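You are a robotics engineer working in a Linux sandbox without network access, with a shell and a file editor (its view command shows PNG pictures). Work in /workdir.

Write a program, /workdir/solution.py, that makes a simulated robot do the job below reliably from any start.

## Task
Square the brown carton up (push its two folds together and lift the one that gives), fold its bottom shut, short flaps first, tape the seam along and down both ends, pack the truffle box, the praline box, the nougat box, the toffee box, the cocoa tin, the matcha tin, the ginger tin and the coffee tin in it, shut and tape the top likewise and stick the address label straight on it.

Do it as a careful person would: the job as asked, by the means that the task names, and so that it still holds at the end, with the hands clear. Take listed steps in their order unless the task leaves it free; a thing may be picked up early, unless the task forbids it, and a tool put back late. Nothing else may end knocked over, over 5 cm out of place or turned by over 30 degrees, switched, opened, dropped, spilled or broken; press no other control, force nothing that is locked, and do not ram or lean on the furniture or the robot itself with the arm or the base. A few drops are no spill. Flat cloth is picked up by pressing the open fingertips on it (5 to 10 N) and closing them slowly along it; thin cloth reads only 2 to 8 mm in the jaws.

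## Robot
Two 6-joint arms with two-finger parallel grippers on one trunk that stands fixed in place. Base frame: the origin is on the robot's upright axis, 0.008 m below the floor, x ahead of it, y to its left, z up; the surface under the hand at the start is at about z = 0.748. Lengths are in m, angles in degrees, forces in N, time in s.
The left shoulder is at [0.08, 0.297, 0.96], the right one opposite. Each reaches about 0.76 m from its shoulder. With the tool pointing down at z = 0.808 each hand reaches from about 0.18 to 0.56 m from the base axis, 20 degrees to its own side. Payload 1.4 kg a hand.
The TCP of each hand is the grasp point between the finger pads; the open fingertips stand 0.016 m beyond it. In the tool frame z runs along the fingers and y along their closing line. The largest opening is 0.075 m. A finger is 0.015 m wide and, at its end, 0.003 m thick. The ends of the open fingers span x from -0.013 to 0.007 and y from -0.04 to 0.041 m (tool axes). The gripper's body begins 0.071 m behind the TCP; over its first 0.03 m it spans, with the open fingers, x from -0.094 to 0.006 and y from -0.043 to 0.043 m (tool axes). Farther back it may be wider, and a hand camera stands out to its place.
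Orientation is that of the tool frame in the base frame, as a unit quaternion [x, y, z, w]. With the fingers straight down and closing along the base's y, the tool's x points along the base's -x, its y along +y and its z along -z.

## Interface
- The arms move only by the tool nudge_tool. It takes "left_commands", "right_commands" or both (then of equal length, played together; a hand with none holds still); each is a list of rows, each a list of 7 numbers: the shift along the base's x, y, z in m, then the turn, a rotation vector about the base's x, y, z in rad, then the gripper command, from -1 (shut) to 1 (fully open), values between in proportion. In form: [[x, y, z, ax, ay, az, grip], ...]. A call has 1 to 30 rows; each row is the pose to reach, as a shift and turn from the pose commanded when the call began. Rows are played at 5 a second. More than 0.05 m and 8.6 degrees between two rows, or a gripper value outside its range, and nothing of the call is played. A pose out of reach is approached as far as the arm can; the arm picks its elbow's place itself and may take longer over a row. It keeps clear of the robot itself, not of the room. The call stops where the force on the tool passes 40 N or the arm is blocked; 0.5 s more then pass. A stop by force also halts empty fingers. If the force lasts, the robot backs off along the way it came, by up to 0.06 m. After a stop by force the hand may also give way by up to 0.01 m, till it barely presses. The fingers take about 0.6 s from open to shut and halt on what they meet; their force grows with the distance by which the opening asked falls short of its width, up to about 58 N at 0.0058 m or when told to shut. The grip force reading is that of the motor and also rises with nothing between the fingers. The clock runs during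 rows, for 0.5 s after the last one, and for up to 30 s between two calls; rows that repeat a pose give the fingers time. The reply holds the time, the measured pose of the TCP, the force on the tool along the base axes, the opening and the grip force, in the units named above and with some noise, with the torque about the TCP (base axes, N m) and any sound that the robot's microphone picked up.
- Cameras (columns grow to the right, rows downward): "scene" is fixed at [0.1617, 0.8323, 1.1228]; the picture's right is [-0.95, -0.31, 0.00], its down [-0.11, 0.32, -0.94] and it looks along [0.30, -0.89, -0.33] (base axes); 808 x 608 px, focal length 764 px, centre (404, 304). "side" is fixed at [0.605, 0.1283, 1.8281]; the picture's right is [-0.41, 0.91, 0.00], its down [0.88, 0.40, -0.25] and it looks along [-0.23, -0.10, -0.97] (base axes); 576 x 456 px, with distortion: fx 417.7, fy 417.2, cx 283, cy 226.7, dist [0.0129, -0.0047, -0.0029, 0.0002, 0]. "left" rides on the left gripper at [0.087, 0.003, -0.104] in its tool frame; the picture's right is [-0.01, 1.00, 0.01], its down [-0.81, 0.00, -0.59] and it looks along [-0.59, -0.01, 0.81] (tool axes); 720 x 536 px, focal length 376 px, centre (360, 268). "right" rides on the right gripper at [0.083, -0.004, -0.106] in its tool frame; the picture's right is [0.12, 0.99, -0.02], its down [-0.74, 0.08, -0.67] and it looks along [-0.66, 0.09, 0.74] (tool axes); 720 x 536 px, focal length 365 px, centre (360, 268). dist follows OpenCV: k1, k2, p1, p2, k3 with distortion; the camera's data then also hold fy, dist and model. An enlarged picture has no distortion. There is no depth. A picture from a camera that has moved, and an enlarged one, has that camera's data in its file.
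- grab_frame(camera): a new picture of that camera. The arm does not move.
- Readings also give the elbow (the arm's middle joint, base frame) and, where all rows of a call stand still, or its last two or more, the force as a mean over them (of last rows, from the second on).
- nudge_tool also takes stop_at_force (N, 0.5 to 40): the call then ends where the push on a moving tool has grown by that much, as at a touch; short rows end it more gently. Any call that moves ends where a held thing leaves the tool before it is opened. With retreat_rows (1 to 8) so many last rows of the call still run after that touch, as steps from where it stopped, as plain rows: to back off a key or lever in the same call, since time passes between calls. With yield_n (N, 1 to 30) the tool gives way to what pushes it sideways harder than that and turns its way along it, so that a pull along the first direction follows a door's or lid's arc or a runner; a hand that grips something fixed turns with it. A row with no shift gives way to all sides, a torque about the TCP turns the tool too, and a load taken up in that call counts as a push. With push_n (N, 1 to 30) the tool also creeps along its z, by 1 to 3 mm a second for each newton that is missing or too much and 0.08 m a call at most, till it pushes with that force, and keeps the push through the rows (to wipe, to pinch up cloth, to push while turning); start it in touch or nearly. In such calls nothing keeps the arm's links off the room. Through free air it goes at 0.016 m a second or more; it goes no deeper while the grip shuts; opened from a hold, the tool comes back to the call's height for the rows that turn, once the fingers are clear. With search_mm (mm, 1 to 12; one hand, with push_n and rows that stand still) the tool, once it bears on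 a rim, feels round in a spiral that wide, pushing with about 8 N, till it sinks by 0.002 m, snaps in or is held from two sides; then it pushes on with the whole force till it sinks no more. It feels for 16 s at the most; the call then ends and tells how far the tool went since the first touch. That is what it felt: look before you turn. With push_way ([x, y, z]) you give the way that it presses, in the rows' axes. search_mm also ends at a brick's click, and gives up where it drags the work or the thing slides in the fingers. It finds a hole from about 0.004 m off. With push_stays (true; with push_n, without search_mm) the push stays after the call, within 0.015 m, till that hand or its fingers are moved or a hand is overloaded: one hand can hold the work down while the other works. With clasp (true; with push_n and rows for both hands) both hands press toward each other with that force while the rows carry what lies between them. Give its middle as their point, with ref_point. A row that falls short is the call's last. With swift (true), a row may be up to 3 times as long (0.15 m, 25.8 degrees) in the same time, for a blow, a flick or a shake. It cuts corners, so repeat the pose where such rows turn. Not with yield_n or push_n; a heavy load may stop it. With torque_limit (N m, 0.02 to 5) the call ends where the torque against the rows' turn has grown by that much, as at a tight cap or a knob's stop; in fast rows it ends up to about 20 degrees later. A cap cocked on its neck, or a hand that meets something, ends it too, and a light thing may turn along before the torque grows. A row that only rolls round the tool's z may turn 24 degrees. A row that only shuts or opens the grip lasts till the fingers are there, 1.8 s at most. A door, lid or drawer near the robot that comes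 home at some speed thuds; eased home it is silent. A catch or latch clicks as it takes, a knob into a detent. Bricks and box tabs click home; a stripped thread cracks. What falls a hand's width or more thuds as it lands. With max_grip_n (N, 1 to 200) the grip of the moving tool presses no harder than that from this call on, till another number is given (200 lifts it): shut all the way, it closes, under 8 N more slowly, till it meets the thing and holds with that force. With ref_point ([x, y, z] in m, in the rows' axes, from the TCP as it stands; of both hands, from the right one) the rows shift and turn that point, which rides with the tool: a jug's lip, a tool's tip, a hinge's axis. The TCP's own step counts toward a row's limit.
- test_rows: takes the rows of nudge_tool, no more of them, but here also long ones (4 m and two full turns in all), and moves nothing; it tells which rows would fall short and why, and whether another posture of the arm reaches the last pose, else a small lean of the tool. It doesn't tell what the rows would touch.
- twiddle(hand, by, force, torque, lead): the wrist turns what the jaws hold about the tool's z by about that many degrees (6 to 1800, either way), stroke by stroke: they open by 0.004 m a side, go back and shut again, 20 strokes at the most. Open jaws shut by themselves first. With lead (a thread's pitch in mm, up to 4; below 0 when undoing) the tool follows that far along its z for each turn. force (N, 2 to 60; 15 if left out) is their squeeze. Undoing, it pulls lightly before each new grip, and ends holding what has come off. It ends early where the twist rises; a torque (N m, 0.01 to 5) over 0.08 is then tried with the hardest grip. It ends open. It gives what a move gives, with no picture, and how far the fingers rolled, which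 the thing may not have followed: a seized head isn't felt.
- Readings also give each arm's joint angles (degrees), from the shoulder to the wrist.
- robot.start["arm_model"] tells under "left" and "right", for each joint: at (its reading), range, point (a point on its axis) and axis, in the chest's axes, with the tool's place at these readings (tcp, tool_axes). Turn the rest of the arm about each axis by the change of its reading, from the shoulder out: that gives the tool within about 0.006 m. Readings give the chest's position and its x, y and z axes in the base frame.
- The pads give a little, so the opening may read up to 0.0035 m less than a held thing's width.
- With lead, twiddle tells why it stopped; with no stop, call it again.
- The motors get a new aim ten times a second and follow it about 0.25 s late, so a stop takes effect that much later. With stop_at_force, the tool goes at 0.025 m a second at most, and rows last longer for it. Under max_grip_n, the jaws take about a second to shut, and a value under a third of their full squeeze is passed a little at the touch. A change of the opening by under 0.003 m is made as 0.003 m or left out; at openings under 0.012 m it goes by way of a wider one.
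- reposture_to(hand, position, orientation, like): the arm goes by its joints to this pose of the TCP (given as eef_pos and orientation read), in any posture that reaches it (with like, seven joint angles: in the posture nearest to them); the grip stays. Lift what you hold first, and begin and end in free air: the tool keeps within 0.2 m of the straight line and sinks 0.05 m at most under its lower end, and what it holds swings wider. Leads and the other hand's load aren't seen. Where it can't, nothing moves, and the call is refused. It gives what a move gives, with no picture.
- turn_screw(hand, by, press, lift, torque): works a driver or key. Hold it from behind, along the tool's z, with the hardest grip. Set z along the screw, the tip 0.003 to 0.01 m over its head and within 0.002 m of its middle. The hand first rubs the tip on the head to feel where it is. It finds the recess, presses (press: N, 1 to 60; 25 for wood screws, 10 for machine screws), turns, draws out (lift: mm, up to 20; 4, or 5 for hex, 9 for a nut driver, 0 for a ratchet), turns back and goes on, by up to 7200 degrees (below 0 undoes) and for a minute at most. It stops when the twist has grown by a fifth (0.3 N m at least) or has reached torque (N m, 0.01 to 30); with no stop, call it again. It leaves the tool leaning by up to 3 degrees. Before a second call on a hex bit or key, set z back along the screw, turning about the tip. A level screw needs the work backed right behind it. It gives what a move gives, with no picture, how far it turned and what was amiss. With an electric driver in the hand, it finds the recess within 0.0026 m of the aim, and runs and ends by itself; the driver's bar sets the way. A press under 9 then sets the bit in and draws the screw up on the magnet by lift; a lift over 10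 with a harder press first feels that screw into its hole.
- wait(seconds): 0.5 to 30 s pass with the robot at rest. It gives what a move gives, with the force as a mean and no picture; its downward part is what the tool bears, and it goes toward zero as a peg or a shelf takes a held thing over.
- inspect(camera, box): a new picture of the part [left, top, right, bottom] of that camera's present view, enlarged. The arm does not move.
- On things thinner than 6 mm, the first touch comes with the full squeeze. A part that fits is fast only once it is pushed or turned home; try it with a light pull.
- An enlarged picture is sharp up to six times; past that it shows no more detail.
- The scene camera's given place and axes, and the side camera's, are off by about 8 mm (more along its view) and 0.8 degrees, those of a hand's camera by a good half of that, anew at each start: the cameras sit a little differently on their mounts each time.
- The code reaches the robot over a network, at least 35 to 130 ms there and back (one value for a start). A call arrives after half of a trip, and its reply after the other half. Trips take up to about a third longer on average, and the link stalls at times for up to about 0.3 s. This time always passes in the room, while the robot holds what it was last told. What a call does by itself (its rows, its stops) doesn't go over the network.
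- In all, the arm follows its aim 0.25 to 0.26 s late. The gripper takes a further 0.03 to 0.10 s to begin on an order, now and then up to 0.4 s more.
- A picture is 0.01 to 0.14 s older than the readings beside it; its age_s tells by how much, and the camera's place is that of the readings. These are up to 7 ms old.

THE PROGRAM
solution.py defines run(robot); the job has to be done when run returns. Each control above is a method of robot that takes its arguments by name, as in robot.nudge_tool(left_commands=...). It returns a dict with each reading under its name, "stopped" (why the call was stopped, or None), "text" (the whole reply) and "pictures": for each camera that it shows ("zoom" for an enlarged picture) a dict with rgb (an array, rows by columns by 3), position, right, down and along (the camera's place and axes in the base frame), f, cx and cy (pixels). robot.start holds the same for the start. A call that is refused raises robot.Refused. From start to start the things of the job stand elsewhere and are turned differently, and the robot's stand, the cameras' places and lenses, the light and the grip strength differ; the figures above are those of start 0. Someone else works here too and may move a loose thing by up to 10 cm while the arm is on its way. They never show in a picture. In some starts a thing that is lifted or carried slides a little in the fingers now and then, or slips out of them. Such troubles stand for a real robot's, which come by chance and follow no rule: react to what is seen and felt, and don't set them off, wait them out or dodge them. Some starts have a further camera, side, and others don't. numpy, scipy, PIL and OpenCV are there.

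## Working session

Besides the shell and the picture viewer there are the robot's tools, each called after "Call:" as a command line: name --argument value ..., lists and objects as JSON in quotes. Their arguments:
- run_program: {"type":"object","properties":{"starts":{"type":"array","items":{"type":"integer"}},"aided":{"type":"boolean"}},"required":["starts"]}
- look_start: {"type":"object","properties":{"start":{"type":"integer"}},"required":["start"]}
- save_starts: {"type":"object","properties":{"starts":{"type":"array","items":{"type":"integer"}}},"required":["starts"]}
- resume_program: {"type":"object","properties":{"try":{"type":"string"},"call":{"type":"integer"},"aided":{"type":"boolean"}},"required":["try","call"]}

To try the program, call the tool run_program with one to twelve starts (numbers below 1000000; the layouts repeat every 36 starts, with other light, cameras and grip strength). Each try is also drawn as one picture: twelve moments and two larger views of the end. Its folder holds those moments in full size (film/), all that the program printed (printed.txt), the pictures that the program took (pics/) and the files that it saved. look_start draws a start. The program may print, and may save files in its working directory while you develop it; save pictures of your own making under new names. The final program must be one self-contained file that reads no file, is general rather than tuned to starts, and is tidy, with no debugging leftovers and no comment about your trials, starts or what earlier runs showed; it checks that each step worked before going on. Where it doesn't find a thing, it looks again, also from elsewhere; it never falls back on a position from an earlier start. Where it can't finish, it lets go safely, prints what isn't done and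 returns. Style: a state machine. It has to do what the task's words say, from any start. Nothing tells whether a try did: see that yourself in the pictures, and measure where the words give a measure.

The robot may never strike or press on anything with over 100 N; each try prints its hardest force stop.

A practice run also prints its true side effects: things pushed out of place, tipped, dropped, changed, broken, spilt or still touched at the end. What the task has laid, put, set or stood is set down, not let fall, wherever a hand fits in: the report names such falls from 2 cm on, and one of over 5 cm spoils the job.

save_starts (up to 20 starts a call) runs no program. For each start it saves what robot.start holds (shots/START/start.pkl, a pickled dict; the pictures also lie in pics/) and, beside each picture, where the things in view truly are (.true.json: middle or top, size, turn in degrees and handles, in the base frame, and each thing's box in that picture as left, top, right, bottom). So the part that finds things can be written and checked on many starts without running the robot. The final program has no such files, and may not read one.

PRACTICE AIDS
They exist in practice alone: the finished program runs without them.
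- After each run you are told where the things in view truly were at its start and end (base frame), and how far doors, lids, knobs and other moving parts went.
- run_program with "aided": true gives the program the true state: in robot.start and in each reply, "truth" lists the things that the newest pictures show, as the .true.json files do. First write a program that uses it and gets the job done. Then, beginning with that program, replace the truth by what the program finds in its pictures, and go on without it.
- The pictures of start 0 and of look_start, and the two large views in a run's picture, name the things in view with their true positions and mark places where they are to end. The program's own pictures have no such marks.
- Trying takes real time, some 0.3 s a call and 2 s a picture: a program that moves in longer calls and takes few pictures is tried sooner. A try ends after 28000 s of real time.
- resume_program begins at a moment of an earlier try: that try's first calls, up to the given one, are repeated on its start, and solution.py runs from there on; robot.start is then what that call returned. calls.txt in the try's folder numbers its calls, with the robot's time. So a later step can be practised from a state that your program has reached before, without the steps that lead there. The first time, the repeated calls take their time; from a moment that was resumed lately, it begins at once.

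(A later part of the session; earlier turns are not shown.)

Call:
run_program --starts '[612,613,614,615,616,617,618,619,620,621,622,635]'

```text
start 612: the program ran to its end; ended at 1763 s after 989 calls; force stops 0; side effects: none; picture: runs/133_start612/film.png
truly, at the start (base frame, m): brown carton middle [0.387, 0.045, 0.749], turned -89.0 degrees; truffle box middle [0.423, 0.256, 0.766], turned -152.0 degrees; brown carton inside top [0.343, 0.044, 0.831], turned -89.0 degrees; praline box middle [0.329, 0.382, 0.766], turned 79.0 degrees; nougat box middle [0.602, 0.26, 0.766], turned 83.0 degrees; toffee box middle [0.51, 0.197, 0.766], turned -107.0 degrees; cocoa tin middle [0.322, 0.272, 0.766], turned 84.0 degrees; matcha tin middle [0.476, 0.336, 0.766], turned -6.0 degrees; ginger tin middle [0.392, 0.38, 0.766], turned 173.0 degrees; coffee tin middle [0.311, 0.206, 0.766], turned 79.0 degrees; address label middle [0.366, -0.559, 0.823], turned -68.0 degrees; brown carton back bottom flap middle [0.3, -0.117, 0.759], turned to 0.0 degrees (shut 90.0, open 0.0); brown carton front bottom flap middle [0.296, 0.043, 0.749], turned to 0.0 degrees (shut 90.0, open 0.0); brown carton left bottom flap middle [0.299, 0.078, 0.756], turned to 0.0 degrees (shut 90.0, open 0.0); brown carton back wall middle [0.391, -0.115, 0.759], turned to 178.0 degrees (shut 90.0, open 0.0); brown carton left wall middle [0.387, 0.08, 0.756], turned to 2.0 degrees (shut 90.0, open 0.0)
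truly, at the end (base frame, m): brown carton middle [0.385, -0.203, 0.8], turned 129.0 degrees; truffle box middle [0.504, -0.13, 0.772], turned 131.0 degrees; brown carton inside top [0.448, -0.151, 0.755], turned 129.0 degrees; praline box middle [0.384, -0.162, 0.772], turned -140.0 degrees; nougat box middle [0.416, -0.201, 0.771], turned 40.0 degrees; toffee box middle [0.473, -0.091, 0.772], turned -49.0 degrees; cocoa tin middle [0.428, -0.128, 0.772], turned -149.0 degrees; matcha tin middle [0.473, -0.118, 0.808], turned -134.0 degrees; ginger tin middle [0.46, -0.165, 0.772], turned 122.0 degrees; coffee tin middle [0.416, -0.181, 0.808], turned 134.0 degrees; address label middle [0.414, -0.175, 0.853], turned 40.0 degrees; red tape gun middle [0.369, -0.362, 0.777], turned -26.0 degrees; label feeder middle [0.396, -0.546, 0.785], turned -68.0 degrees; brown carton front top flap middle [0.417, -0.177, 0.851], turned to 90.3 degrees (shut 90.0, open 0.0); brown carton left top flap middle [0.494, -0.208, 0.843], turned to 95.7 degrees (shut 90.0, open 0.0); brown carton left wall middle [0.521, -0.238, 0.8], turned to 87.6 degrees (shut 90.0, open 0.0)
truly, parts that move: brown carton back bottom flap turns from 90 (shut) to 0 (open) degrees: 0 at the start, -13.7 to 90.3 on the way, 90 at the end; brown carton front bottom flap turns from 90 (shut) to 0 (open) degrees: 0 at the start, 0 to 90.4 on the way, 90 at the end; brown carton left bottom flap turns from 90 (shut) to 0 (open) degrees: 0 at the start, -0.5 to 159.6 on the way, 89.7 at the end; brown carton back wall turns from 90 (shut) to 0 (open) degrees: 178 at the start, 85.8 to 178 on the way, 92.4 at the end; brown carton left wall turns from 90 (shut) to 0 (open) degrees: 2 at the start,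 2 to 135 on the way, 87.6 at the end; brown carton back top flap turns from 90 (shut) to 0 (open) degrees: 0 at the start, -8.8 to 90.4 on the way, 90.3 at the end; brown carton right wall turns from 90 (shut) to 0 (open) degrees: 2 at the start, 2 to 127.2 on the way, 87.6 at the end; brown carton right bottom flap turns from 90 (shut) to 0 (open) degrees: -0 at the start, -0 to 154.3 on the way, 89.8 at the end
prepare: the truffle box slipped from the jaws
The carton is packed, taped and labelled.

start 613: the program ran to its end; ended at 1545 s after 954 calls; force stops 0; side effects: none; picture: runs/133_start613/film.png
truly, at the start (base frame, m): brown carton middle [0.449, 0.033, 0.741], turned -77.0 degrees; truffle box middle [0.644, 0.073, 0.757], turned 122.0 degrees; brown carton inside top [0.406, 0.023, 0.823], turned -77.0 degrees; praline box middle [0.416, 0.324, 0.757], turned 47.0 degrees; nougat box middle [0.547, 0.418, 0.757], turned -84.0 degrees; toffee box middle [0.671, 0.206, 0.757], turned -5.0 degrees; cocoa tin middle [0.755, 0.239, 0.758], turned -164.0 degrees; matcha tin middle [0.541, 0.311, 0.758], turned -94.0 degrees; ginger tin middle [0.357, 0.407, 0.758], turned -153.0 degrees; coffee tin middle [0.512, 0.193, 0.758], turned 143.0 degrees; address label middle [0.443, -0.511, 0.814], turned -115.0 degrees; label feeder middle [0.473, -0.525, 0.777], turned -115.0 degrees; red tape gun middle [0.495, -0.345, 0.768], turned -4.0 degrees; brown carton right bottom flap middle [0.407, -0.177, 0.744], turned to -0.0 degrees (shut 90.0, open 0.0); brown carton back bottom flap middle [0.395, -0.143, 0.751], turned to 0.0 degrees (shut 90.0, open 0.0); brown carton left bottom flap middle [0.356, 0.048, 0.748],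 turned to 0.0 degrees (shut 90.0, open 0.0)
truly, at the end (base frame, m): brown carton middle [0.414, -0.195, 0.792], turned 133.0 degrees; truffle box middle [0.414, -0.159, 0.763], turned -136.0 degrees; brown carton inside top [0.474, -0.139, 0.747], turned 133.0 degrees; praline box middle [0.496, -0.081, 0.763], turned 135.0 degrees; nougat box middle [0.448, -0.195, 0.763], turned -136.0 degrees; toffee box middle [0.53, -0.117, 0.763], turned -135.0 degrees; cocoa tin middle [0.444, -0.167, 0.799], turned -53.0 degrees; matcha tin middle [0.502, -0.108, 0.799], turned 87.0 degrees; ginger tin middle [0.456, -0.117, 0.764], turned -19.0 degrees; coffee tin middle [0.489, -0.154, 0.764], turned 102.0 degrees; address label middle [0.438, -0.17, 0.844], turned 44.0 degrees; label feeder middle [0.473, -0.525, 0.777], turned -115.0 degrees; red tape gun middle [0.491, -0.349, 0.768], turned -4.0 degrees; brown carton front top flap middle [0.444, -0.167, 0.842], turned to 90.4 degrees (shut 90.0, open 0.0); brown carton left top flap middle [0.523, -0.193, 0.834], turned to 97.0 degrees (shut 90.0, open 0.0); brown carton left wall middle [0.552, -0.222, 0.792], turned to 87.6 degrees (shut 90.0, open 0.0)
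truly, parts that move: brown carton right bottom flap turns from 90 (shut) to 0 (open) degrees: -0 at the start, -0.3 to 161.1 on the way, 89.7 at the end; brown carton back bottom flap turns from 90 (shut) to 0 (open) degrees: 0 at the start, -16 to 90.4 on the way, 90 at the end; brown carton left bottom flap turns from 90 (shut) to 0 (open) degrees: 0 at the start, -0.1 to 154.1 on the way, 89.7 at the end; brown carton front bottom flap turns from 90 (shut) to 0 (open) degrees: 0 at the start, -5.3 to 90.3 on the way, 90 at the end; brown carton back wall turns from 90 (shut) to 0 (open) degrees: 178 at the start, 45.7 to 178 on the way, 92.4 at the end; brown carton left wall turns from 90 (shut) to 0 (open) degrees: 2 at the start, 2 to 129.3 on the way, 87.6 at the end; brown carton left top flap turns from 90 (shut) to 0 (open) degrees: 0 at the start, -1 to 167.3 on the way, 97 at the end; brown carton front top flap turns from 90 (shut) to 0 (open) degrees: 0 at the start, -7.9 to 90.5 on the way, 90.4 at the end
The carton is packed, taped and labelled.

start 614: the program ran to its end; ended at 1682 s after 986 calls; force stops 0; side effects: none; picture: runs/133_start614/film.png
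truly, at the start (base frame, m): brown carton middle [0.457, 0.132, 0.733], turned -83.0 degrees; truffle box middle [0.674, 0.479, 0.749], turned -23.0 degrees; brown carton inside top [0.413, 0.126, 0.814], turned -83.0 degrees; praline box middle [0.463, 0.288, 0.749], turned -113.0 degrees; nougat box middle [0.532, 0.505, 0.749], turned -26.0 degrees; toffee box middle [0.516, 0.361, 0.749], turned 90.0 degrees; cocoa tin middle [0.671, 0.202, 0.749], turned 92.0 degrees; matcha tin middle [0.431, 0.429, 0.749], turned -12.0 degrees; ginger tin middle [0.613, 0.378, 0.749], turned 166.0 degrees; coffee tin middle [0.773, 0.273, 0.749], turned 63.0 degrees; address label middle [0.428, -0.443, 0.806], turned -114.0 degrees; brown carton back bottom flap middle [0.387, -0.038, 0.742], turned to 0.0 degrees (shut 90.0, open 0.0); brown carton front bottom flap middle [0.367, 0.12, 0.733], turned to 0.0 degrees (shut 90.0, open 0.0); brown carton back wall middle [0.478, -0.026, 0.742], turned to 178.0 degrees (shut 90.0, open 0.0); brown carton left bottom flap middle [0.366, 0.156, 0.739], turned to 0.0 degrees (shut 90.0, open 0.0); brown carton left wall middle [0.453, 0.167, 0.739], turned to 2.0 degrees (shut 90.0, open 0.0)
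truly, at the end (base frame, m): brown carton middle [0.458, -0.119, 0.783], turned 121.0 degrees; truffle box middle [0.56, -0.022, 0.755], turned 33.0 degrees; brown carton inside top [0.528, -0.077, 0.739], turned 121.0 degrees; praline box middle [0.465, -0.083, 0.755], turned -59.0 degrees; nougat box middle [0.49, -0.125, 0.755], turned -59.0 degrees; toffee box middle [0.586, -0.065, 0.755], turned 33.0 degrees; cocoa tin middle [0.492, -0.097, 0.791], turned -170.0 degrees; matcha tin middle [0.563, -0.058, 0.791], turned -89.0 degrees; ginger tin middle [0.538, -0.095, 0.755], turned 106.0 degrees; coffee tin middle [0.512, -0.053, 0.755], turned 177.0 degrees; address label middle [0.491, -0.096, 0.836], turned 31.0 degrees; label feeder middle [0.458, -0.456, 0.768], turned -114.0 degrees; red tape gun middle [0.493, -0.28, 0.76], turned -35.0 degrees; brown carton front top flap middle [0.492, -0.098, 0.834], turned to 90.3 degrees (shut 90.0, open 0.0); brown carton left top flap middle [0.564, -0.14, 0.826], turned to 96.2 degrees (shut 90.0, open 0.0); brown carton left wall middle [0.587, -0.174, 0.783], turned to 87.6 degrees (shut 90.0, open 0.0)
truly, parts that move: brown carton back bottom flap turns from 90 (shut) to 0 (open) degrees: 0 at the start, -14.3 to 90.4 on the way, 90 at the end; brown carton front bottom flap turns from 90 (shut) to 0 (open) degrees: 0 at the start, -1.4 to 90.3 on the way, 90 at the end; brown carton back wall turns from 90 (shut) to 0 (open) degrees: 178 at the start, 85.7 to 178 on the way, 92.4 at the end; brown carton left bottom flap turns from 90 (shut) to 0 (open) degrees: 0 at the start, 0 to 157.6 on the way, 89.7 at the end; brown carton left wall turns from 90 (shut) to 0 (open) degrees: 2 at the start, 2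 to 130.3 on the way, 87.6 at the end; brown carton back top flap turns from 90 (shut) to 0 (open) degrees: 0 at the start, -0.1 to 90.4 on the way, 90.3 at the end; brown carton right wall turns from 90 (shut) to 0 (open) degrees: 2 at the start, 2 to 135 on the way, 87.6 at the end; brown carton right top flap turns from 90 (shut) to 0 (open) degrees: -0 at the start, -0 to 165.7 on the way, 96 at the end
The carton is packed, taped and labelled.

start 615: the program ran to its end; ended at 1966 s after 1136 calls; force stops 0; side effects: none; picture: runs/133_start615/film.png
truly, at the start (base frame, m): brown carton middle [0.409, 0.085, 0.734], turned -81.0 degrees; truffle box middle [0.626, 0.345, 0.75], turned 70.0 degrees; brown carton inside top [0.365, 0.078, 0.816], turned -81.0 degrees; praline box middle [0.269, 0.316, 0.75], turned 162.0 degrees; nougat box middle [0.471, 0.382, 0.75], turned 169.0 degrees; toffee box middle [0.553, 0.255, 0.75], turned 14.0 degrees; cocoa tin middle [0.37, 0.435, 0.751], turned -123.0 degrees; matcha tin middle [0.364, 0.245, 0.751], turned -71.0 degrees; ginger tin middle [0.467, 0.528, 0.751], turned 21.0 degrees; coffee tin middle [0.461, 0.279, 0.751], turned 153.0 degrees; address label middle [0.402, -0.404, 0.808], turned -118.0 degrees; brown carton left bottom flap middle [0.317, 0.106, 0.741], turned to 0.0 degrees (shut 90.0, open 0.0); brown carton front bottom flap middle [0.319, 0.07, 0.734], turned to 0.0 degrees (shut 90.0, open 0.0); brown carton back bottom flap middle [0.344, -0.087, 0.744], turned to 0.0 degrees (shut 90.0, open 0.0); brown carton left wall middle [0.403, 0.12, 0.741], turned to 2.0 degrees (shut 90.0, open 0.0); brown carton right bottom flap middle [0.354, -0.121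, 0.737], turned to -0.0 degrees (shut 90.0, open 0.0)
truly, at the end (base frame, m): brown carton middle [0.25, -0.148, 0.785], turned 101.0 degrees; truffle box middle [0.271, -0.116, 0.757], turned 12.0 degrees; brown carton inside top [0.33, -0.132, 0.74], turned 101.0 degrees; praline box middle [0.38, -0.093, 0.756], turned -168.0 degrees; nougat box middle [0.39, -0.142, 0.757], turned 12.0 degrees; toffee box middle [0.279, -0.165, 0.756], turned 12.0 degrees; cocoa tin middle [0.372, -0.125, 0.793], turned 143.0 degrees; matcha tin middle [0.328, -0.105, 0.757], turned 22.0 degrees; ginger tin middle [0.291, -0.143, 0.793], turned -15.0 degrees; coffee tin middle [0.333, -0.154, 0.757], turned 70.0 degrees; address label middle [0.292, -0.138, 0.837], turned 11.0 degrees; label feeder middle [0.431, -0.42, 0.77], turned -118.0 degrees; brown carton left top flap middle [0.343, -0.204, 0.83], turned to 91.7 degrees (shut 90.0, open 0.0); brown carton left wall middle [0.352, -0.243, 0.785], turned to 87.6 degrees (shut 90.0, open 0.0); brown carton front top flap middle [0.29, -0.14, 0.835], turned to 90.2 degrees (shut 90.0, open 0.0); brown carton left bottom flap middle [0.343, -0.204, 0.738], turned to 89.7 degrees (shut 90.0, open 0.0)
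truly, parts that move: brown carton left bottom flap turns from 90 (shut) to 0 (open) degrees: 0 at the start, -0.2 to 159.8 on the way, 89.7 at the end; brown carton front bottom flap turns from 90 (shut) to 0 (open) degrees: 0 at the start, -11 to 90.3 on the way, 90 at the end; brown carton back bottom flap turns from 90 (shut) to 0 (open) degrees: 0 at the start, -14.4 to 90.3 on the way, 90.1 at the end; brown carton left wall turns from 90 (shut) to 0 (open) degrees: 2 at the start, 2 to 128.9 on the way, 87.6 at the end; brown carton right bottom flap turns from 90 (shut) to 0 (open) degrees: -0 at the start, -0 to 152.6 on the way, 89.7 at the end; brown carton back wall turns from 90 (shut) to 0 (open) degrees: 178 at the start, 87.4 to 178 on the way, 92.4 at the end; brown carton left top flap turns from 90 (shut) to 0 (open) degrees: 0 at the start, -1.7 to 161.4 on the way, 91.7 at the end; brown carton front top flap turns from 90 (shut) to 0 (open) degrees: 0 at the start, -2.1 to 90.3 on the way, 90.2 at the end
prepare: the matcha tin was not where it had been
pack: the nougat box slipped from the jaws
tape: the tape gun slid in the jaws
label: the label is not on the carton
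return_gun: the tape gun slipped from the jaws
The carton is packed, taped and labelled.

start 616: the program ran to its end; ended at 1882 s after 1073 calls; force stops 0; side effects: none; picture: runs/133_start616/film.png
truly, at the start (base frame, m): brown carton middle [0.301, 0.094, 0.746], turned -84.0 degrees; truffle box middle [0.481, 0.352, 0.762], turned -178.0 degrees; brown carton inside top [0.256, 0.089, 0.828], turned -84.0 degrees; praline box middle [0.505, 0.199, 0.762], turned -62.0 degrees; nougat box middle [0.338, 0.275, 0.762], turned -19.0 degrees; toffee box middle [0.587, 0.025, 0.762], turned 1.0 degrees; cocoa tin middle [0.219, 0.486, 0.763], turned -165.0 degrees; matcha tin middle [0.244, 0.326, 0.763], turned 145.0 degrees; ginger tin middle [0.319, 0.452, 0.763], turned -37.0 degrees; coffee tin middle [0.584, 0.222, 0.763], turned 26.0 degrees; address label middle [0.561, -0.49, 0.819], turned -95.0 degrees; brown carton front bottom flap middle [0.21, 0.084, 0.746], turned to 0.0 degrees (shut 90.0, open 0.0); brown carton left wall middle [0.297, 0.129, 0.753], turned to 2.0 degrees (shut 90.0, open 0.0); brown carton left bottom flap middle [0.21, 0.12, 0.753], turned to 0.0 degrees (shut 90.0, open 0.0); brown carton back wall middle [0.318, -0.065, 0.756], turned to 178.0 degrees (shut 90.0, open 0.0); brown carton back bottom flap middle [0.227, -0.075, 0.756], turned to 0.0 degrees (shut 90.0, open 0.0)
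truly, at the end (base frame, m): brown carton middle [0.57, -0.008, 0.797], turned -44.0 degrees; truffle box middle [0.538, -0.013, 0.768], turned -133.0 degrees; brown carton inside top [0.513, -0.067, 0.752], turned -44.0 degrees; praline box middle [0.574, -0.047, 0.769], turned -133.0 degrees; nougat box middle [0.465, -0.087, 0.768], turned 45.0 degrees; toffee box middle [0.496, -0.126, 0.768], turned -135.0 degrees; cocoa tin middle [0.542, -0.085, 0.769], turned 154.0 degrees; matcha tin middle [0.505, -0.048, 0.768], turned -146.0 degrees; ginger tin middle [0.543, -0.041, 0.805], turned -178.0 degrees; coffee tin middle [0.489, -0.099, 0.805], turned 148.0 degrees; address label middle [0.48, -0.099, 0.849], turned 46.0 degrees; red tape gun middle [0.478, -0.309, 0.773], turned 39.0 degrees; label feeder middle [0.594, -0.492, 0.782], turned -95.0 degrees; brown carton back wall middle [0.459, -0.128, 0.797], turned to 91.5 degrees (shut 90.0, open 0.0); brown carton back top flap middle [0.487, -0.099, 0.847], turned to 90.2 degrees (shut 90.0, open 0.0); brown carton right top flap middle [0.569, -0.122, 0.844], turned to 89.9 degrees (shut 90.0, open 0.0)
truly, parts that move: brown carton front bottom flap turns from 90 (shut) to 0 (open) degrees: 0 at the start, -1.1 to 90.3 on the way, 90 at the end; brown carton left wall turns from 90 (shut) to 0 (open) degrees: 2 at the start, 2 to 129.8 on the way, 88.5 at the end; brown carton left bottom flap turns from 90 (shut) to 0 (open) degrees: 0 at the start, 0 to 156.3 on the way, 89.7 at the end; brown carton back wall turns from 90 (shut) to 0 (open) degrees: 178 at the start, 85 to 178 on the way, 91.5 at the end; brown carton back bottom flap turns from 90 (shut) to 0 (open) degrees: 0 at the start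, -15 to 90.4 on the way, 90 at the end; brown carton right wall turns from 90 (shut) to 0 (open) degrees: 2 at the start, 2 to 135 on the way, 88.5 at the end; brown carton right bottom flap turns from 90 (shut) to 0 (open) degrees: -0 at the start, -0 to 159.4 on the way, 89.7 at the end; brown carton right top flap turns from 90 (shut) to 0 (open) degrees: -0 at the start, -2.2 to 131.9 on the way, 89.9 at the end
prepare: the coffee tin slipped from the jaws
The carton is packed, taped and labelled.

start 617: the program ran to its end; ended at 1652 s after 997 calls; force stops 0; side effects: none; picture: runs/133_start617/film.png
truly, at the start (base frame, m): brown carton middle [0.413, 0.124, 0.743], turned -80.0 degrees; truffle box middle [0.667, 0.134, 0.759], turned -105.0 degrees; brown carton inside top [0.369, 0.117, 0.824], turned -80.0 degrees; praline box middle [0.439, 0.347, 0.759], turned 172.0 degrees; nougat box middle [0.626, 0.333, 0.759], turned -166.0 degrees; toffee box middle [0.535, 0.306, 0.759], turned 132.0 degrees; cocoa tin middle [0.518, 0.44, 0.759], turned -21.0 degrees; matcha tin middle [0.344, 0.298, 0.759], turned -44.0 degrees; ginger tin middle [0.368, 0.441, 0.759], turned -100.0 degrees; coffee tin middle [0.568, 0.549, 0.759], turned -145.0 degrees; address label middle [0.431, -0.444, 0.816], turned -85.0 degrees; brown carton back bottom flap middle [0.35, -0.049, 0.752], turned to 0.0 degrees (shut 90.0, open 0.0); brown carton front bottom flap middle [0.323, 0.109, 0.743], turned to 0.0 degrees (shut 90.0, open 0.0); brown carton back wall middle [0.44, -0.033, 0.752], turned to 178.0 degrees (shut 90.0, open 0.0); brown carton left bottom flap middle [0.321, 0.144, 0.749], turned to 0.0 degrees (shut 90.0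, open 0.0); brown carton left wall middle [0.407, 0.159, 0.749], turned to 2.0 degrees (shut 90.0, open 0.0)
truly, at the end (base frame, m): brown carton middle [0.403, -0.148, 0.793], turned 121.0 degrees; truffle box middle [0.53, -0.095, 0.765], turned 121.0 degrees; brown carton inside top [0.473, -0.106, 0.749], turned 121.0 degrees; praline box middle [0.409, -0.11, 0.765], turned -148.0 degrees; nougat box middle [0.506, -0.051, 0.765], turned -59.0 degrees; toffee box middle [0.435, -0.152, 0.765], turned 32.0 degrees; cocoa tin middle [0.438, -0.129, 0.801], turned -16.0 degrees; matcha tin middle [0.504, -0.084, 0.801], turned -127.0 degrees; ginger tin middle [0.482, -0.123, 0.765], turned -158.0 degrees; coffee tin middle [0.459, -0.08, 0.766], turned 22.0 degrees; address label middle [0.432, -0.129, 0.846], turned 29.0 degrees; label feeder middle [0.464, -0.441, 0.778], turned -85.0 degrees; brown carton front top flap middle [0.438, -0.127, 0.844], turned to 90.3 degrees (shut 90.0, open 0.0); brown carton left top flap middle [0.51, -0.169, 0.837], turned to 94.8 degrees (shut 90.0, open 0.0); brown carton left wall middle [0.532, -0.203, 0.793], turned to 87.6 degrees (shut 90.0, open 0.0); red tape gun middle [0.54, -0.276, 0.77], turned 9.0 degrees
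truly, parts that move: brown carton back bottom flap turns from 90 (shut) to 0 (open) degrees: 0 at the start, -14 to 90.4 on the way, 90 at the end; brown carton front bottom flap turns from 90 (shut) to 0 (open) degrees: 0 at the start, 0 to 90.4 on the way, 90 at the end; brown carton back wall turns from 90 (shut) to 0 (open) degrees: 178 at the start, 48.5 to 178 on the way, 92.4 at the end; brown carton left bottom flap turns from 90 (shut) to 0 (open) degrees: 0 at the start, -0.6 to 163 on the way, 89.7 at the end; brown carton left wall turns from 90 (shut) to 0 (open) degrees: 2 at the start, 2 to 135 on the way, 87.6 at the end; brown carton back top flap turns from 90 (shut) to 0 (open) degrees: 0 at the start, -9.6 to 90.4 on the way, 90.3 at the end; brown carton left top flap turns from 90 (shut) to 0 (open) degrees: 0 at the start, -3.1 to 163.9 on the way, 94.8 at the end; brown carton right bottom flap turns from 90 (shut) to 0 (open) degrees: -0 at the start, -0.1 to 157.6 on the way, 89.7 at the end
The carton is packed, taped and labelled.

start 618: the program ran to its end; ended at 1673 s after 997 calls; force stops 1, the hardest at 40 N; side effects: none; picture: runs/133_start618/film.png
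truly, at the start (base frame, m): brown carton middle [0.475, 0.042, 0.732], turned -93.0 degrees; truffle box middle [0.379, 0.253, 0.749], turned 99.0 degrees; brown carton inside top [0.43, 0.044, 0.814], turned -93.0 degrees; praline box middle [0.463, 0.225, 0.749], turned 119.0 degrees; nougat box middle [0.461, 0.377, 0.749], turned 124.0 degrees; toffee box middle [0.684, 0.054, 0.749], turned 64.0 degrees; cocoa tin middle [0.732, 0.276, 0.749], turned -48.0 degrees; matcha tin middle [0.421, 0.498, 0.749], turned -51.0 degrees; ginger tin middle [0.646, 0.256, 0.749], turned -78.0 degrees; coffee tin middle [0.509, 0.304, 0.749], turned 39.0 degrees; address label middle [0.41, -0.497, 0.806], turned -57.0 degrees; brown carton back bottom flap middle [0.375, -0.113, 0.742], turned to 0.0 degrees (shut 90.0, open 0.0); brown carton right bottom flap middle [0.377, -0.148, 0.735], turned to -0.0 degrees (shut 90.0, open 0.0); brown carton front bottom flap middle [0.383, 0.046, 0.732], turned to 0.0 degrees (shut 90.0, open 0.0); brown carton left bottom flap middle [0.389, 0.081, 0.739], turned to 0.0 degrees (shut 90.0, open 0.0); brown carton back wall middle [0.467, -0.118, 0.742], turned to 178.0 degrees (shut 90.0, open 0.0)
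truly, at the end (base frame, m): brown carton middle [0.561, -0.071, 0.783], turned -47.0 degrees; truffle box middle [0.527, -0.072, 0.754], turned -136.0 degrees; brown carton inside top [0.501, -0.127, 0.739], turned -47.0 degrees; praline box middle [0.561, -0.108, 0.755], turned 44.0 degrees; nougat box middle [0.479, -0.186, 0.754], turned 43.0 degrees; toffee box middle [0.445, -0.15, 0.755], turned 133.0 degrees; cocoa tin middle [0.474, -0.16, 0.791], turned 37.0 degrees; ginger tin middle [0.488, -0.111, 0.755], turned 51.0 degrees; coffee tin middle [0.538, -0.103, 0.791], turned -90.0 degrees; address label middle [0.474, -0.162, 0.836], turned 43.0 degrees; label feeder middle [0.438, -0.479, 0.768], turned -57.0 degrees; brown carton back wall middle [0.446, -0.187, 0.783], turned to 92.4 degrees (shut 90.0, open 0.0); brown carton back top flap middle [0.476, -0.16, 0.834], turned to 90.3 degrees (shut 90.0, open 0.0); red tape gun middle [0.558, -0.319, 0.76], turned -13.0 degrees; brown carton right top flap middle [0.554, -0.186, 0.827], turned to 93.6 degrees (shut 90.0, open 0.0); brown carton right wall middle [0.583, -0.215, 0.783], turned to 87.6 degrees (shut 90.0, open 0.0)
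truly, parts that move: brown carton back bottom flap turns from 90 (shut) to 0 (open) degrees: 0 at the start, -12.7 to 90.3 on the way, 90 at the end; brown carton right bottom flap turns from 90 (shut) to 0 (open) degrees: -0 at the start, -0.1 to 156.8 on the way, 89.7 at the end; brown carton front bottom flap turns from 90 (shut) to 0 (open) degrees: 0 at the start, -0.2 to 90.4 on the way, 90 at the end; brown carton left bottom flap turns from 90 (shut) to 0 (open) degrees: 0 at the start, -0.5 to 160.4 on the way, 89.7 at the end; brown carton back wall turns from 90 (shut) to 0 (open) degrees: 178 at the start, 84.9 to 178 on the way, 92.4 at the end; brown carton back top flap turns from 90 (shut) to 0 (open) degrees: 0 at the start, -9.1 to 90.4 on the way, 90.3 at the end; brown carton right wall turns from 90 (shut) to 0 (open) degrees: 2 at the start, 2 to 135 on the way, 87.6 at the end; brown carton left wall turns from 90 (shut) to 0 (open) degrees: 2 at the start, 2 to 135 on the way, 87.6 at the end
pack: the cocoa tin slipped from the jaws
The carton is packed, taped and labelled.

start 619: the program ran to its end; ended at 1714 s after 1065 calls; force stops 0; side effects: none; picture: runs/133_start619/film.png
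truly, at the start (base frame, m): brown carton middle [0.381, -0.001, 0.742], turned -94.0 degrees; truffle box middle [0.674, 0.153, 0.758], turned 167.0 degrees; brown carton inside top [0.336, 0.002, 0.824], turned -94.0 degrees; praline box middle [0.503, 0.156, 0.758], turned -96.0 degrees; nougat box middle [0.436, 0.255, 0.758], turned -73.0 degrees; toffee box middle [0.352, 0.26, 0.758], turned 101.0 degrees; cocoa tin middle [0.524, 0.266, 0.759], turned -10.0 degrees; matcha tin middle [0.577, 0.128, 0.759], turned -74.0 degrees; ginger tin middle [0.581, 0.327, 0.759], turned -170.0 degrees; coffee tin middle [0.663, 0.321, 0.759], turned 106.0 degrees; address label middle [0.433, -0.543, 0.815], turned -126.0 degrees; brown carton front bottom flap middle [0.29, 0.005, 0.742], turned to 0.0 degrees (shut 90.0, open 0.0); brown carton left bottom flap middle [0.296, 0.04, 0.749], turned to 0.0 degrees (shut 90.0, open 0.0); brown carton back bottom flap middle [0.278, -0.154, 0.752], turned to 0.0 degrees (shut 90.0, open 0.0); brown carton left wall middle [0.383, 0.034, 0.749], turned to 2.0 degrees (shut 90.0, open 0.0); brown carton right bottom flap middle [0.28, -0.189, 0.745], turned to -0.0 degrees (shut 90.0, open 0.0)
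truly, at the end (base frame, m): brown carton middle [0.39, -0.146, 0.793], turned 120.0 degrees; truffle box middle [0.423, -0.152, 0.764], turned 121.0 degrees; praline box middle [0.521, -0.097, 0.765], turned -149.0 degrees; nougat box middle [0.496, -0.054, 0.764], turned -59.0 degrees; toffee box middle [0.398, -0.109, 0.764], turned -149.0 degrees; cocoa tin middle [0.425, -0.13, 0.801], turned 27.0 degrees; matcha tin middle [0.476, -0.125, 0.765], turned -131.0 degrees; ginger tin middle [0.498, -0.082, 0.801], turned 40.0 degrees; coffee tin middle [0.453, -0.081, 0.765], turned -134.0 degrees; address label middle [0.421, -0.123, 0.845], turned 30.0 degrees; red tape gun middle [0.432, -0.363, 0.769], turned -17.0 degrees; label feeder middle [0.459, -0.562, 0.778], turned -126.0 degrees; brown carton front top flap middle [0.425, -0.126, 0.843], turned to 90.4 degrees (shut 90.0, open 0.0); brown carton left top flap middle [0.496, -0.17, 0.834], turned to 98.1 degrees (shut 90.0, open 0.0); brown carton left wall middle [0.518, -0.204, 0.793], turned to 87.6 degrees (shut 90.0, open 0.0); brown carton left bottom flap middle [0.496, -0.169, 0.746], turned to 89.7 degrees (shut 90.0, open 0.0)
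truly, parts that move: brown carton front bottom flap turns from 90 (shut) to 0 (open) degrees: 0 at the start, 0 to 90.4 on the way, 90 at the end; brown carton left bottom flap turns from 90 (shut) to 0 (open) degrees: 0 at the start, -0.2 to 162.8 on the way, 89.7 at the end; brown carton back bottom flap turns from 90 (shut) to 0 (open) degrees: 0 at the start, -15 to 90.3 on the way, 90 at the end; brown carton left wall turns from 90 (shut) to 0 (open) degrees: 2 at the start, 2 to 135 on the way, 87.6 at the end; brown carton right bottom flap turns from 90 (shut) to 0 (open) degrees: -0 at the start, -0 to 153.1 on the way, 89.7 at the end; brown carton back wall turns from 90 (shut) to 0 (open) degrees: 178 at the start, 85.7 to 178 on the way, 92.4 at the end; brown carton right wall turns from 90 (shut) to 0 (open) degrees: 2 at the start, 2 to 129 on the way, 87.6 at the end; brown carton back top flap turns from 90 (shut) to 0 (open) degrees: 0 at the start, -9.1 to 90.4 on the way, 90.3 at the end
The carton is packed, taped and labelled.

start 620: the program ran to its end; ended at 1538 s after 943 calls; force stops 0; side effects: none; picture: runs/133_start620/film.png
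truly, at the start (base frame, m): brown carton middle [0.399, 0.064, 0.74], turned -88.0 degrees; truffle box middle [0.6, 0.08, 0.756], turned -122.0 degrees; brown carton inside top [0.354, 0.063, 0.821], turned -88.0 degrees; praline box middle [0.437, 0.244, 0.756], turned 19.0 degrees; nougat box middle [0.423, 0.346, 0.756], turned 177.0 degrees; toffee box middle [0.564, 0.366, 0.756], turned -136.0 degrees; cocoa tin middle [0.559, 0.254, 0.756], turned 16.0 degrees; matcha tin middle [0.376, 0.425, 0.756], turned -114.0 degrees; ginger tin middle [0.499, 0.442, 0.756], turned -62.0 degrees; coffee tin middle [0.357, 0.261, 0.756], turned -71.0 degrees; address label middle [0.607, -0.438, 0.813], turned -118.0 degrees; brown carton front bottom flap middle [0.308, 0.061, 0.74], turned to 0.0 degrees (shut 90.0, open 0.0); brown carton left bottom flap middle [0.31, 0.096, 0.746], turned to 0.0 degrees (shut 90.0, open 0.0); brown carton back bottom flap middle [0.313, -0.099, 0.749], turned to 0.0 degrees (shut 90.0, open 0.0); brown carton left wall middle [0.398, 0.099, 0.746], turned to 2.0 degrees (shut 90.0, open 0.0); brown carton right bottom flap middle [0.318, -0.134, 0.742], turned to -0.0 degrees (shut 90.0, open 0.0)
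truly, at the end (base frame, m): brown carton middle [0.4, -0.155, 0.79], turned 134.0 degrees; truffle box middle [0.514, -0.074, 0.762], turned 135.0 degrees; praline box middle [0.479, -0.04, 0.762], turned 135.0 degrees; nougat box middle [0.399, -0.117, 0.762], turned 45.0 degrees; toffee box middle [0.433, -0.153, 0.762], turned 135.0 degrees; cocoa tin middle [0.432, -0.131, 0.798], turned 36.0 degrees; matcha tin middle [0.476, -0.111, 0.762], turned -158.0 degrees; ginger tin middle [0.485, -0.067, 0.798], turned 112.0 degrees; coffee tin middle [0.438, -0.079, 0.762], turned 67.0 degrees; address label middle [0.427, -0.132, 0.843], turned 45.0 degrees; brown carton front top flap middle [0.429, -0.127, 0.841], turned to 90.3 degrees (shut 90.0, open 0.0); brown carton left top flap middle [0.509, -0.152, 0.833], turned to 96.0 degrees (shut 90.0, open 0.0); red tape gun middle [0.569, -0.299, 0.767], turned 45.0 degrees; brown carton left wall middle [0.538, -0.179, 0.79], turned to 87.6 degrees (shut 90.0, open 0.0); label feeder middle [0.636, -0.453, 0.775], turned -118.0 degrees; brown carton front bottom flap middle [0.429, -0.127, 0.74], turned to 90.0 degrees (shut 90.0, open 0.0)
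truly, parts that move: brown carton front bottom flap turns from 90 (shut) to 0 (open) degrees: 0 at the start, 0 to 90.3 on the way, 90 at the end; brown carton left bottom flap turns from 90 (shut) to 0 (open) degrees: 0 at the start, -0.3 to 160.6 on the way, 89.7 at the end; brown carton back bottom flap turns from 90 (shut) to 0 (open) degrees: 0 at the start, -13.9 to 90.3 on the way, 90 at the end; brown carton left wall turns from 90 (shut) to 0 (open) degrees: 2 at the start, 2 to 135 on the way, 87.6 at the end; brown carton right bottom flap turns from 90 (shut) to 0 (open) degrees: -0 at the start, -0.1 to 154 on the way, 89.7 at the end; brown carton back wall turns from 90 (shut) to 0 (open) degrees: 178 at the start, 85.4 to 178 on the way, 92.4 at the end; brown carton right wall turns from 90 (shut) to 0 (open) degrees: 2 at the start, 2 to 127 on the way, 87.6 at the end; brown carton back top flap turns from 90 (shut) to 0 (open) degrees: 0 at the start, -8.3 to 90.4 on the way, 90.3 at the end
The carton is packed, taped and labelled.

start 621: the program ran to its end; ended at 2259 s after 1287 calls; force stops 0; side effects: none; picture: runs/133_start621/film.png
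truly, at the start (base frame, m): brown carton middle [0.42, -0.068, 0.752], turned -89.0 degrees; truffle box middle [0.556, 0.215, 0.768], turned -83.0 degrees; brown carton inside top [0.375, -0.069, 0.833], turned -89.0 degrees; praline box middle [0.283, 0.191, 0.768], turned -64.0 degrees; nougat box middle [0.386, 0.247, 0.768], turned -11.0 degrees; toffee box middle [0.472, 0.273, 0.768], turned -108.0 degrees; cocoa tin middle [0.586, 0.105, 0.768], turned -70.0 degrees; matcha tin middle [0.595, -0.035, 0.768], turned 12.0 degrees; ginger tin middle [0.509, 0.153, 0.768], turned -55.0 degrees; coffee tin middle [0.303, 0.121, 0.768], turned 131.0 degrees; address label middle [0.215, -0.587, 0.825], turned -122.0 degrees; brown carton front bottom flap middle [0.329, -0.071, 0.752], turned to 0.0 degrees (shut 90.0, open 0.0); brown carton left bottom flap middle [0.332, -0.035, 0.758], turned to 0.0 degrees (shut 90.0, open 0.0); brown carton back bottom flap middle [0.333, -0.23, 0.761], turned to 0.0 degrees (shut 90.0, open 0.0); brown carton left wall middle [0.419, -0.033, 0.758], turned to 2.0 degrees (shut 90.0, open 0.0); brown carton right bottom flap middle [0.337, -0.265, 0.754], turned to -0.0 degrees (shut 90.0, open 0.0)
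truly, at the end (base frame, m): brown carton middle [0.545, -0.097, 0.802], turned -87.0 degrees; truffle box middle [0.521, -0.127, 0.774], turned -85.0 degrees; brown carton inside top [0.463, -0.102, 0.758], turned -87.0 degrees; praline box middle [0.518, -0.077, 0.773], turned 95.0 degrees; nougat box middle [0.409, -0.132, 0.773], turned -86.0 degrees; toffee box middle [0.412, -0.082, 0.774], turned 4.0 degrees; cocoa tin middle [0.471, -0.078, 0.774], turned 17.0 degrees; matcha tin middle [0.505, -0.104, 0.81], turned -91.0 degrees; ginger tin middle [0.468, -0.127, 0.774], turned -136.0 degrees; coffee tin middle [0.424, -0.112, 0.81], turned -152.0 degrees; address label middle [0.422, -0.112, 0.855], turned 3.0 degrees; red tape gun middle [0.333, -0.418, 0.779], turned -21.0 degrees; label feeder middle [0.243, -0.604, 0.787], turned -122.0 degrees; brown carton right wall middle [0.47, -0.221, 0.802], turned to 87.6 degrees (shut 90.0, open 0.0); brown carton right top flap middle [0.467, -0.181, 0.846], turned to 93.9 degrees (shut 90.0, open 0.0); brown carton back top flap middle [0.423, -0.11, 0.853], turned to 90.2 degrees (shut 90.0, open 0.0)
truly, parts that move: brown carton front bottom flap turns from 90 (shut) to 0 (open) degrees: 0 at the start, -0.2 to 90.3 on the way, 90 at the end; brown carton left bottom flap turns from 90 (shut) to 0 (open) degrees: 0 at the start, -0.1 to 152.7 on the way, 89.7 at the end; brown carton back bottom flap turns from 90 (shut) to 0 (open) degrees: 0 at the start, -14.7 to 90.3 on the way, 90 at the end; brown carton left wall turns from 90 (shut) to 0 (open) degrees: 2 at the start, 2 to 129.8 on the way, 87.6 at the end; brown carton right bottom flap turns from 90 (shut) to 0 (open) degrees: -0 at the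 start, -0 to 155.3 on the way, 89.7 at the end; brown carton back wall turns from 90 (shut) to 0 (open) degrees: 178 at the start, 84.4 to 178 on the way, 92.4 at the end; brown carton right top flap turns from 90 (shut) to 0 (open) degrees: -0 at the start, -6.1 to 165.4 on the way, 93.9 at the end; brown carton back top flap turns from 90 (shut) to 0 (open) degrees: 0 at the start, 0 to 90.4 on the way, 90.2 at the end
tape: the tape gun slid in the jaws
tape: the tape gun slid in the jaws
tape: the tape gun slid in the jaws
pack: the toffee box slipped from the jaws
pack: something lies where the truffle box is to go
The tape is missing in places.
tape: the tape gun slid in the jaws
The tape is missing in places.
The carton is packed, taped and labelled.

start 622: the program ran to its end; ended at 1739 s after 1031 calls; force stops 0; side effects: none; picture: runs/133_start622/film.png
truly, at the start (base frame, m): brown carton middle [0.46, 0.055, 0.749], turned -106.0 degrees; truffle box middle [0.579, 0.232, 0.765], turned -113.0 degrees; brown carton inside top [0.417, 0.068, 0.831], turned -106.0 degrees; praline box middle [0.667, 0.122, 0.765], turned 25.0 degrees; nougat box middle [0.604, 0.381, 0.765], turned 164.0 degrees; toffee box middle [0.453, 0.398, 0.765], turned -33.0 degrees; cocoa tin middle [0.467, 0.235, 0.766], turned 67.0 degrees; matcha tin middle [0.664, 0.214, 0.766], turned 126.0 degrees; ginger tin middle [0.639, -0.02, 0.766], turned 118.0 degrees; coffee tin middle [0.536, 0.469, 0.766], turned -29.0 degrees; address label middle [0.586, -0.502, 0.822], turned -94.0 degrees; brown carton back bottom flap middle [0.328, -0.073, 0.759], turned to 0.0 degrees (shut 90.0, open 0.0); brown carton right bottom flap middle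 [0.321, -0.108, 0.752], turned to -0.0 degrees (shut 90.0, open 0.0); brown carton left bottom flap middle [0.386, 0.113, 0.756], turned to 0.0 degrees (shut 90.0, open 0.0); brown carton back wall middle [0.415, -0.098, 0.759], turned to 178.0 degrees (shut 90.0, open 0.0); brown carton front bottom flap middle [0.373, 0.081, 0.749], turned to 0.0 degrees (shut 90.0, open 0.0)
truly, at the end (base frame, m): brown carton middle [0.581, -0.076, 0.8], turned -46.0 degrees; truffle box middle [0.497, -0.189, 0.771], turned -46.0 degrees; brown carton inside top [0.522, -0.132, 0.755], turned -46.0 degrees; praline box middle [0.546, -0.076, 0.771], turned 136.0 degrees; nougat box middle [0.467, -0.148, 0.772], turned -136.0 degrees; cocoa tin middle [0.513, -0.11, 0.772], turned -158.0 degrees; matcha tin middle [0.555, -0.104, 0.808], turned -3.0 degrees; ginger tin middle [0.542, -0.15, 0.772], turned 88.0 degrees; coffee tin middle [0.498, -0.169, 0.807], turned -36.0 degrees; address label middle [0.491, -0.167, 0.852], turned 44.0 degrees; red tape gun middle [0.434, -0.305, 0.776], turned -29.0 degrees; brown carton back wall middle [0.467, -0.193, 0.8], turned to 92.4 degrees (shut 90.0, open 0.0); brown carton back top flap middle [0.497, -0.165, 0.85], turned to 90.2 degrees (shut 90.0, open 0.0); label feeder middle [0.619, -0.504, 0.785], turned -94.0 degrees; brown carton right top flap middle [0.576, -0.191, 0.846], turned to 90.3 degrees (shut 90.0, open 0.0); brown carton back bottom flap middle [0.497, -0.165, 0.749], turned to 90.0 degrees (shut 90.0, open 0.0)
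truly, parts that move: brown carton back bottom flap turns from 90 (shut) to 0 (open) degrees: 0 at the start, -16.9 to 90.3 on the way, 90 at the end; brown carton right bottom flap turns from 90 (shut) to 0 (open) degrees: -0 at the start, -0.1 to 154.5 on the way, 89.7 at the end; brown carton left bottom flap turns from 90 (shut) to 0 (open) degrees: 0 at the start, -0.1 to 156.3 on the way, 89.7 at the end; brown carton back wall turns from 90 (shut) to 0 (open) degrees: 178 at the start, 45 to 178 on the way, 92.4 at the end; brown carton front bottom flap turns from 90 (shut) to 0 (open) degrees: 0 at the start, -2.8 to 90.3 on the way, 90 at the end; brown carton right wall turns from 90 (shut) to 0 (open) degrees: 2 at the start, 2 to 135 on the way, 87.6 at the end; brown carton right top flap turns from 90 (shut) to 0 (open) degrees: -0 at the start, -1.1 to 158.4 on the way, 90.3 at the end; brown carton back top flap turns from 90 (shut) to 0 (open) degrees: 0 at the start, -9.3 to 90.3 on the way, 90.2 at the end
prepare: the ginger tin was not where it had been
The carton is packed, taped and labelled.

start 635: the program ran to its end; ended at 1556 s after 771 calls; force stops 0; side effects: none; picture: runs/133_start635/film.png
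truly, at the start (base frame, m): brown carton middle [0.325, -0.17, 0.741], turned -127.0 degrees; truffle box middle [0.712, 0.026, 0.757], turned 81.0 degrees; brown carton inside top [0.289, -0.143, 0.823], turned -127.0 degrees; praline box middle [0.51, -0.202, 0.757], turned 93.0 degrees; nougat box middle [0.625, 0.035, 0.757], turned 25.0 degrees; toffee box middle [0.46, 0.103, 0.757], turned -140.0 degrees; cocoa tin middle [0.524, 0.174, 0.758], turned -158.0 degrees; matcha tin middle [0.589, -0.178, 0.758], turned -147.0 degrees; ginger tin middle [0.507, -0.068, 0.758], turned 133.0 degrees; coffee tin middle [0.421, 0.164, 0.758], turned -91.0 degrees; address label middle [0.033, -0.586, 0.814], turned -128.0 degrees; brown carton back top flap middle [0.303, -0.352, 0.75], turned to 0.0 degrees (shut 90.0, open 0.0); brown carton back wall middle [0.23, -0.298, 0.75], turned to 178.0 degrees (shut 90.0, open 0.0); brown carton front top flap middle [0.399, -0.224, 0.741], turned to 0.0 degrees (shut 90.0, open 0.0); brown carton left top flap middle [0.416, -0.193, 0.748], turned to 0.0 degrees (shut 90.0, open 0.0); brown carton back bottom flap middle [0.157, -0.244, 0.75], turned to 0.0 degrees (shut 90.0, open 0.0)
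truly, at the end (base frame, m): brown carton middle [0.37, -0.046, 0.741], turned -89.0 degrees; truffle box middle [0.654, 0.069, 0.757], turned 99.0 degrees; brown carton inside top [0.325, -0.046, 0.823], turned -89.0 degrees; praline box middle [0.699, 0.144, 0.757], turned -176.0 degrees; nougat box middle [0.617, 0.143, 0.757], turned -10.0 degrees; toffee box middle [0.517, 0.31, 0.757], turned -164.0 degrees; cocoa tin middle [0.415, 0.141, 0.758], turned 163.0 degrees; matcha tin middle [0.654, 0.193, 0.758], turned 157.0 degrees; ginger tin middle [0.585, 0.233, 0.758], turned 118.0 degrees; coffee tin middle [0.487, 0.251, 0.758], turned -99.0 degrees; address label middle [0.033, -0.586, 0.814], turned -128.0 degrees; red tape gun middle [0.15, -0.486, 0.768], turned -25.0 degrees; brown carton right wall middle [0.371, -0.188, 0.818], turned to 71.1 degrees (shut 90.0, open 0.0); carton leaflet middle [0.571, -0.47, 0.872], turned -128.0 degrees; brown carton right top flap middle [0.459, -0.187, 0.818], turned to -0.1 degrees (shut 90.0, open 0.0); brown carton back bottom flap middle [0.279, -0.098, 0.896], turned to 0.0 degrees (shut 90.0, open 0.0)
truly, parts that move: brown carton back top flap turns from 90 (shut) to 0 (open) degrees: 0 at the start, 0 to 0.5 on the way, 0.5 at the end; brown carton back wall turns from 90 (shut) to 0 (open) degrees: 178 at the start, 108.9 to 178 on the way, 108.9 at the end; brown carton front top flap turns from 90 (shut) to 0 (open) degrees: 0 at the start, 0 to 0 on the way, 0 at the end; brown carton left top flap turns from 90 (shut) to 0 (open) degrees: 0 at the start, 0 to 0 on the way, 0 at the end; brown carton back bottom flap turns from 90 (shut) to 0 (open) degrees: 0 at the start, 0 to 0 on the way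, 0 at the end; brown carton left wall turns from 90 (shut) to 0 (open) degrees: 2 at the start, 2 to 125.1 on the way, 71.1 at the end; brown carton left bottom flap turns from 90 (shut) to 0 (open) degrees: 0 at the start, 0 to 0 on the way, 0 at the end; brown carton front bottom flap turns from 90 (shut) to 0 (open) degrees: 0 at the start, 0 to 0 on the way, 0 at the end
prepare: the truffle box was not where it had been
prepare: the truffle box has shifted
prepare: something lies where the truffle box is to go
square: the carton has shifted
square: the carton has shifted
square: the carton has shifted
square: the carton has shifted
square: the carton has shifted
stand: the carton has shifted
stand: the carton has shifted
stand: there is no room to put the cocoa tin aside
stand: there is no room to put the cocoa tin aside
stand: the cocoa tin was not where it had been
stand: there is no room to put the cocoa tin aside
stand: there is no room to put the cocoa tin aside
stand: there is no room to put the cocoa tin aside
stand: there is no room to put the cocoa tin aside
Not done: squaring the carton, folding its bottom, taping its bottom, packing the goods, folding its top, taping its top, sticking the label on.
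```

```bash
cd /workdir; cp solution.py /tmp/solution_133.py; cp -r src /tmp/src_133; ls runs/133_start615 runs/133_start615/film; ls runs/133_start615/pics | wc -l; tail -150 runs/133_start615/calls.txt | cut -c1-110 | awk 'NR%1==0' | head -150
```

```text
runs/133_start615:
calls.txt
film
film.png
pics
printed.txt
solution.py

runs/133_start615/film:
00_0s.png
01_247s.png
02_703s.png
03_1001s.png
04_1200s.png
05_1308s.png
06_1446s.png
07_1561s.png
08_1710s.png
09_1834s.png
10_1889s.png
11_1966s.png
624
987 1669.9 s nudge_tool
988 1672.7 s nudge_tool
989 1674.1 s nudge_tool
990 1676.8 s nudge_tool
991 1677.8 s nudge_tool
992 1678.8 s nudge_tool
993 1680.5 s nudge_tool
994 1681.9 s nudge_tool
995 1683.2 s nudge_tool
996 1684.2 s nudge_tool
997 1685.9 s nudge_tool
998 1687.3 s nudge_tool
999 1694.1 s nudge_tool
1000 1699.3 s nudge_tool
1001 1700.3 s nudge_tool
1002 1702.1 s nudge_tool
1003 1703.5 s nudge_tool
1004 1710.2 s nudge_tool
1005 1715.4 s nudge_tool
1006 1716.4 s nudge_tool
1007 1718.2 s nudge_tool
1008 1719.6 s nudge_tool
1009 1724.5 s nudge_tool
1010 1724.6 s grab_frame
1011 1724.7 s grab_frame
1012 1724.8 s grab_frame
1013 1729.3 s nudge_tool
1014 1731.5 s nudge_tool
1015 1734.1 s nudge_tool
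1016 1736.3 s nudge_tool
1017 1736.4 s grab_frame
1018 1736.5 s grab_frame
1019 1736.6 s grab_frame
1020 1741.8 s nudge_tool
1021 1741.8 s grab_frame
1022 1741.9 s grab_frame
1023 1742.0 s grab_frame
1024 1748.8 s nudge_tool
1025 1748.9 s grab_frame
1026 1750.7 s nudge_tool
1027 1751.7 s nudge_tool
1028 1753.5 s nudge_tool
1029 1754.5 s nudge_tool
1030 1757.5 s nudge_tool
1031 1760.5 s nudge_tool
1032 1767.2 s nudge_tool
1033 1768.0 s nudge_tool
1034 1769.4 s nudge_tool
1035 1770.4 s nudge_tool
1036 1774.2 s nudge_tool
1037 1778.0 s nudge_tool
1038 1779.8 s nudge_tool
1039 1781.4 s nudge_tool
1040 1784.0 s nudge_tool
1041 1785.2 s nudge_tool
1042 1788.0 s nudge_tool
1043 1789.3 s nudge_tool
1044 1791.7 s nudge_tool
1045 1792.7 s nudge_tool
1046 1794.6 s nudge_tool
1047 1796.0 s nudge_tool
1048 1797.0 s nudge_tool
1049 1798.0 s nudge_tool
1050 1799.7 s nudge_tool
1051 1801.1 s nudge_tool
1052 1807.9 s nudge_tool
1053 1813.1 s nudge_tool
1054 1814.0 s nudge_tool
1055 1815.0 s nudge_tool
1056 1816.0 s nudge_tool
1057 1817.8 s nudge_tool
1058 1819.2 s nudge_tool
1059 1826.0 s nudge_tool
1060 1830.5 s nudge_tool
1061 1831.5 s nudge_tool
1062 1832.5 s nudge_tool
1063 1834.3 s nudge_tool
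1064 1835.7 s nudge_tool
1065 1840.0 s nudge_tool
1066 1840.1 s grab_frame
1067 1840.2 s grab_frame
1068 1840.3 s grab_frame
1069 1846.2 s nudge_tool
1070 1846.3 s grab_frame
1071 1846.4 s grab_frame
1072 1846.5 s grab_frame
1073 1852.5 s nudge_tool
1074 1852.6 s grab_frame
1075 1852.7 s grab_frame
1076 1852.8 s grab_frame
1077 1858.2 s nudge_tool
1078 1858.2 s grab_frame
1079 1858.3 s grab_frame
1080 1858.4 s grab_frame
1081 1869.0 s nudge_tool
1082 1870.0 s nudge_tool
1083 1870.1 s grab_frame
1084 1870.2 s grab_frame
1085 1870.3 s grab_frame
1086 1873.4 s nudge_tool
1087 1875.0 s nudge_tool
1088 1876.0 s nudge_tool
1089 1877.0 s nudge_tool
1090 1878.8 s nudge_tool
1091 1879.9 s reposture_to
1092 1880.7 s reposture_to
1093 1887.3 s nudge_tool
1094 1888.7 s nudge_tool
1095 1888.8 s grab_frame
1096 1888.8 s grab_frame
1097 1888.9 s grab_frame
1098 1896.4 s nudge_tool
1099 1897.4 s nudge_tool
1100 1897.6 s grab_frame
1101 1899.7 s nudge_tool
1102 1900.6 s nudge_tool
1103 1901.6 s nudge_tool
1104 1903.6 s nudge_tool
1105 1905.9 s nudge_tool
1106 1906.7 s reposture_to
1107 1908.5 s nudge_tool
1108 1911.1 s nudge_tool
1109 1912.5 s nudge_tool
1110 1914.1 s nudge_tool
1111 1917.7 s nudge_tool
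1112 1917.8 s grab_frame
1113 1917.9 s grab_frame
1114 1918.0 s grab_frame
1115 1925.5 s nudge_tool
1116 1925.6 s grab_frame
1117 1925.7 s grab_frame
1118 1929.4 s nudge_tool
1119 1929.4 s grab_frame
1120 1937.2 s nudge_tool
1121 1939.9 s nudge_tool
1122 1940.9 s nudge_tool
1123 1941.0 s grab_frame
1124 1943.0 s nudge_tool
1125 1944.0 s nudge_tool
1126 1946.0 s nudge_tool
1127 1947.8 s nudge_tool
1128 1954.3 s nudge_tool
1129 1955.3 s nudge_tool
1130 1956.5 s nudge_tool
1131 1957.5 s nudge_tool
1132 1958.7 s nudge_tool
1133 1960.3 s nudge_tool
1134 1962.1 s nudge_tool
1135 1962.2 s grab_frame
1136 1966.5 s nudge_tool
```

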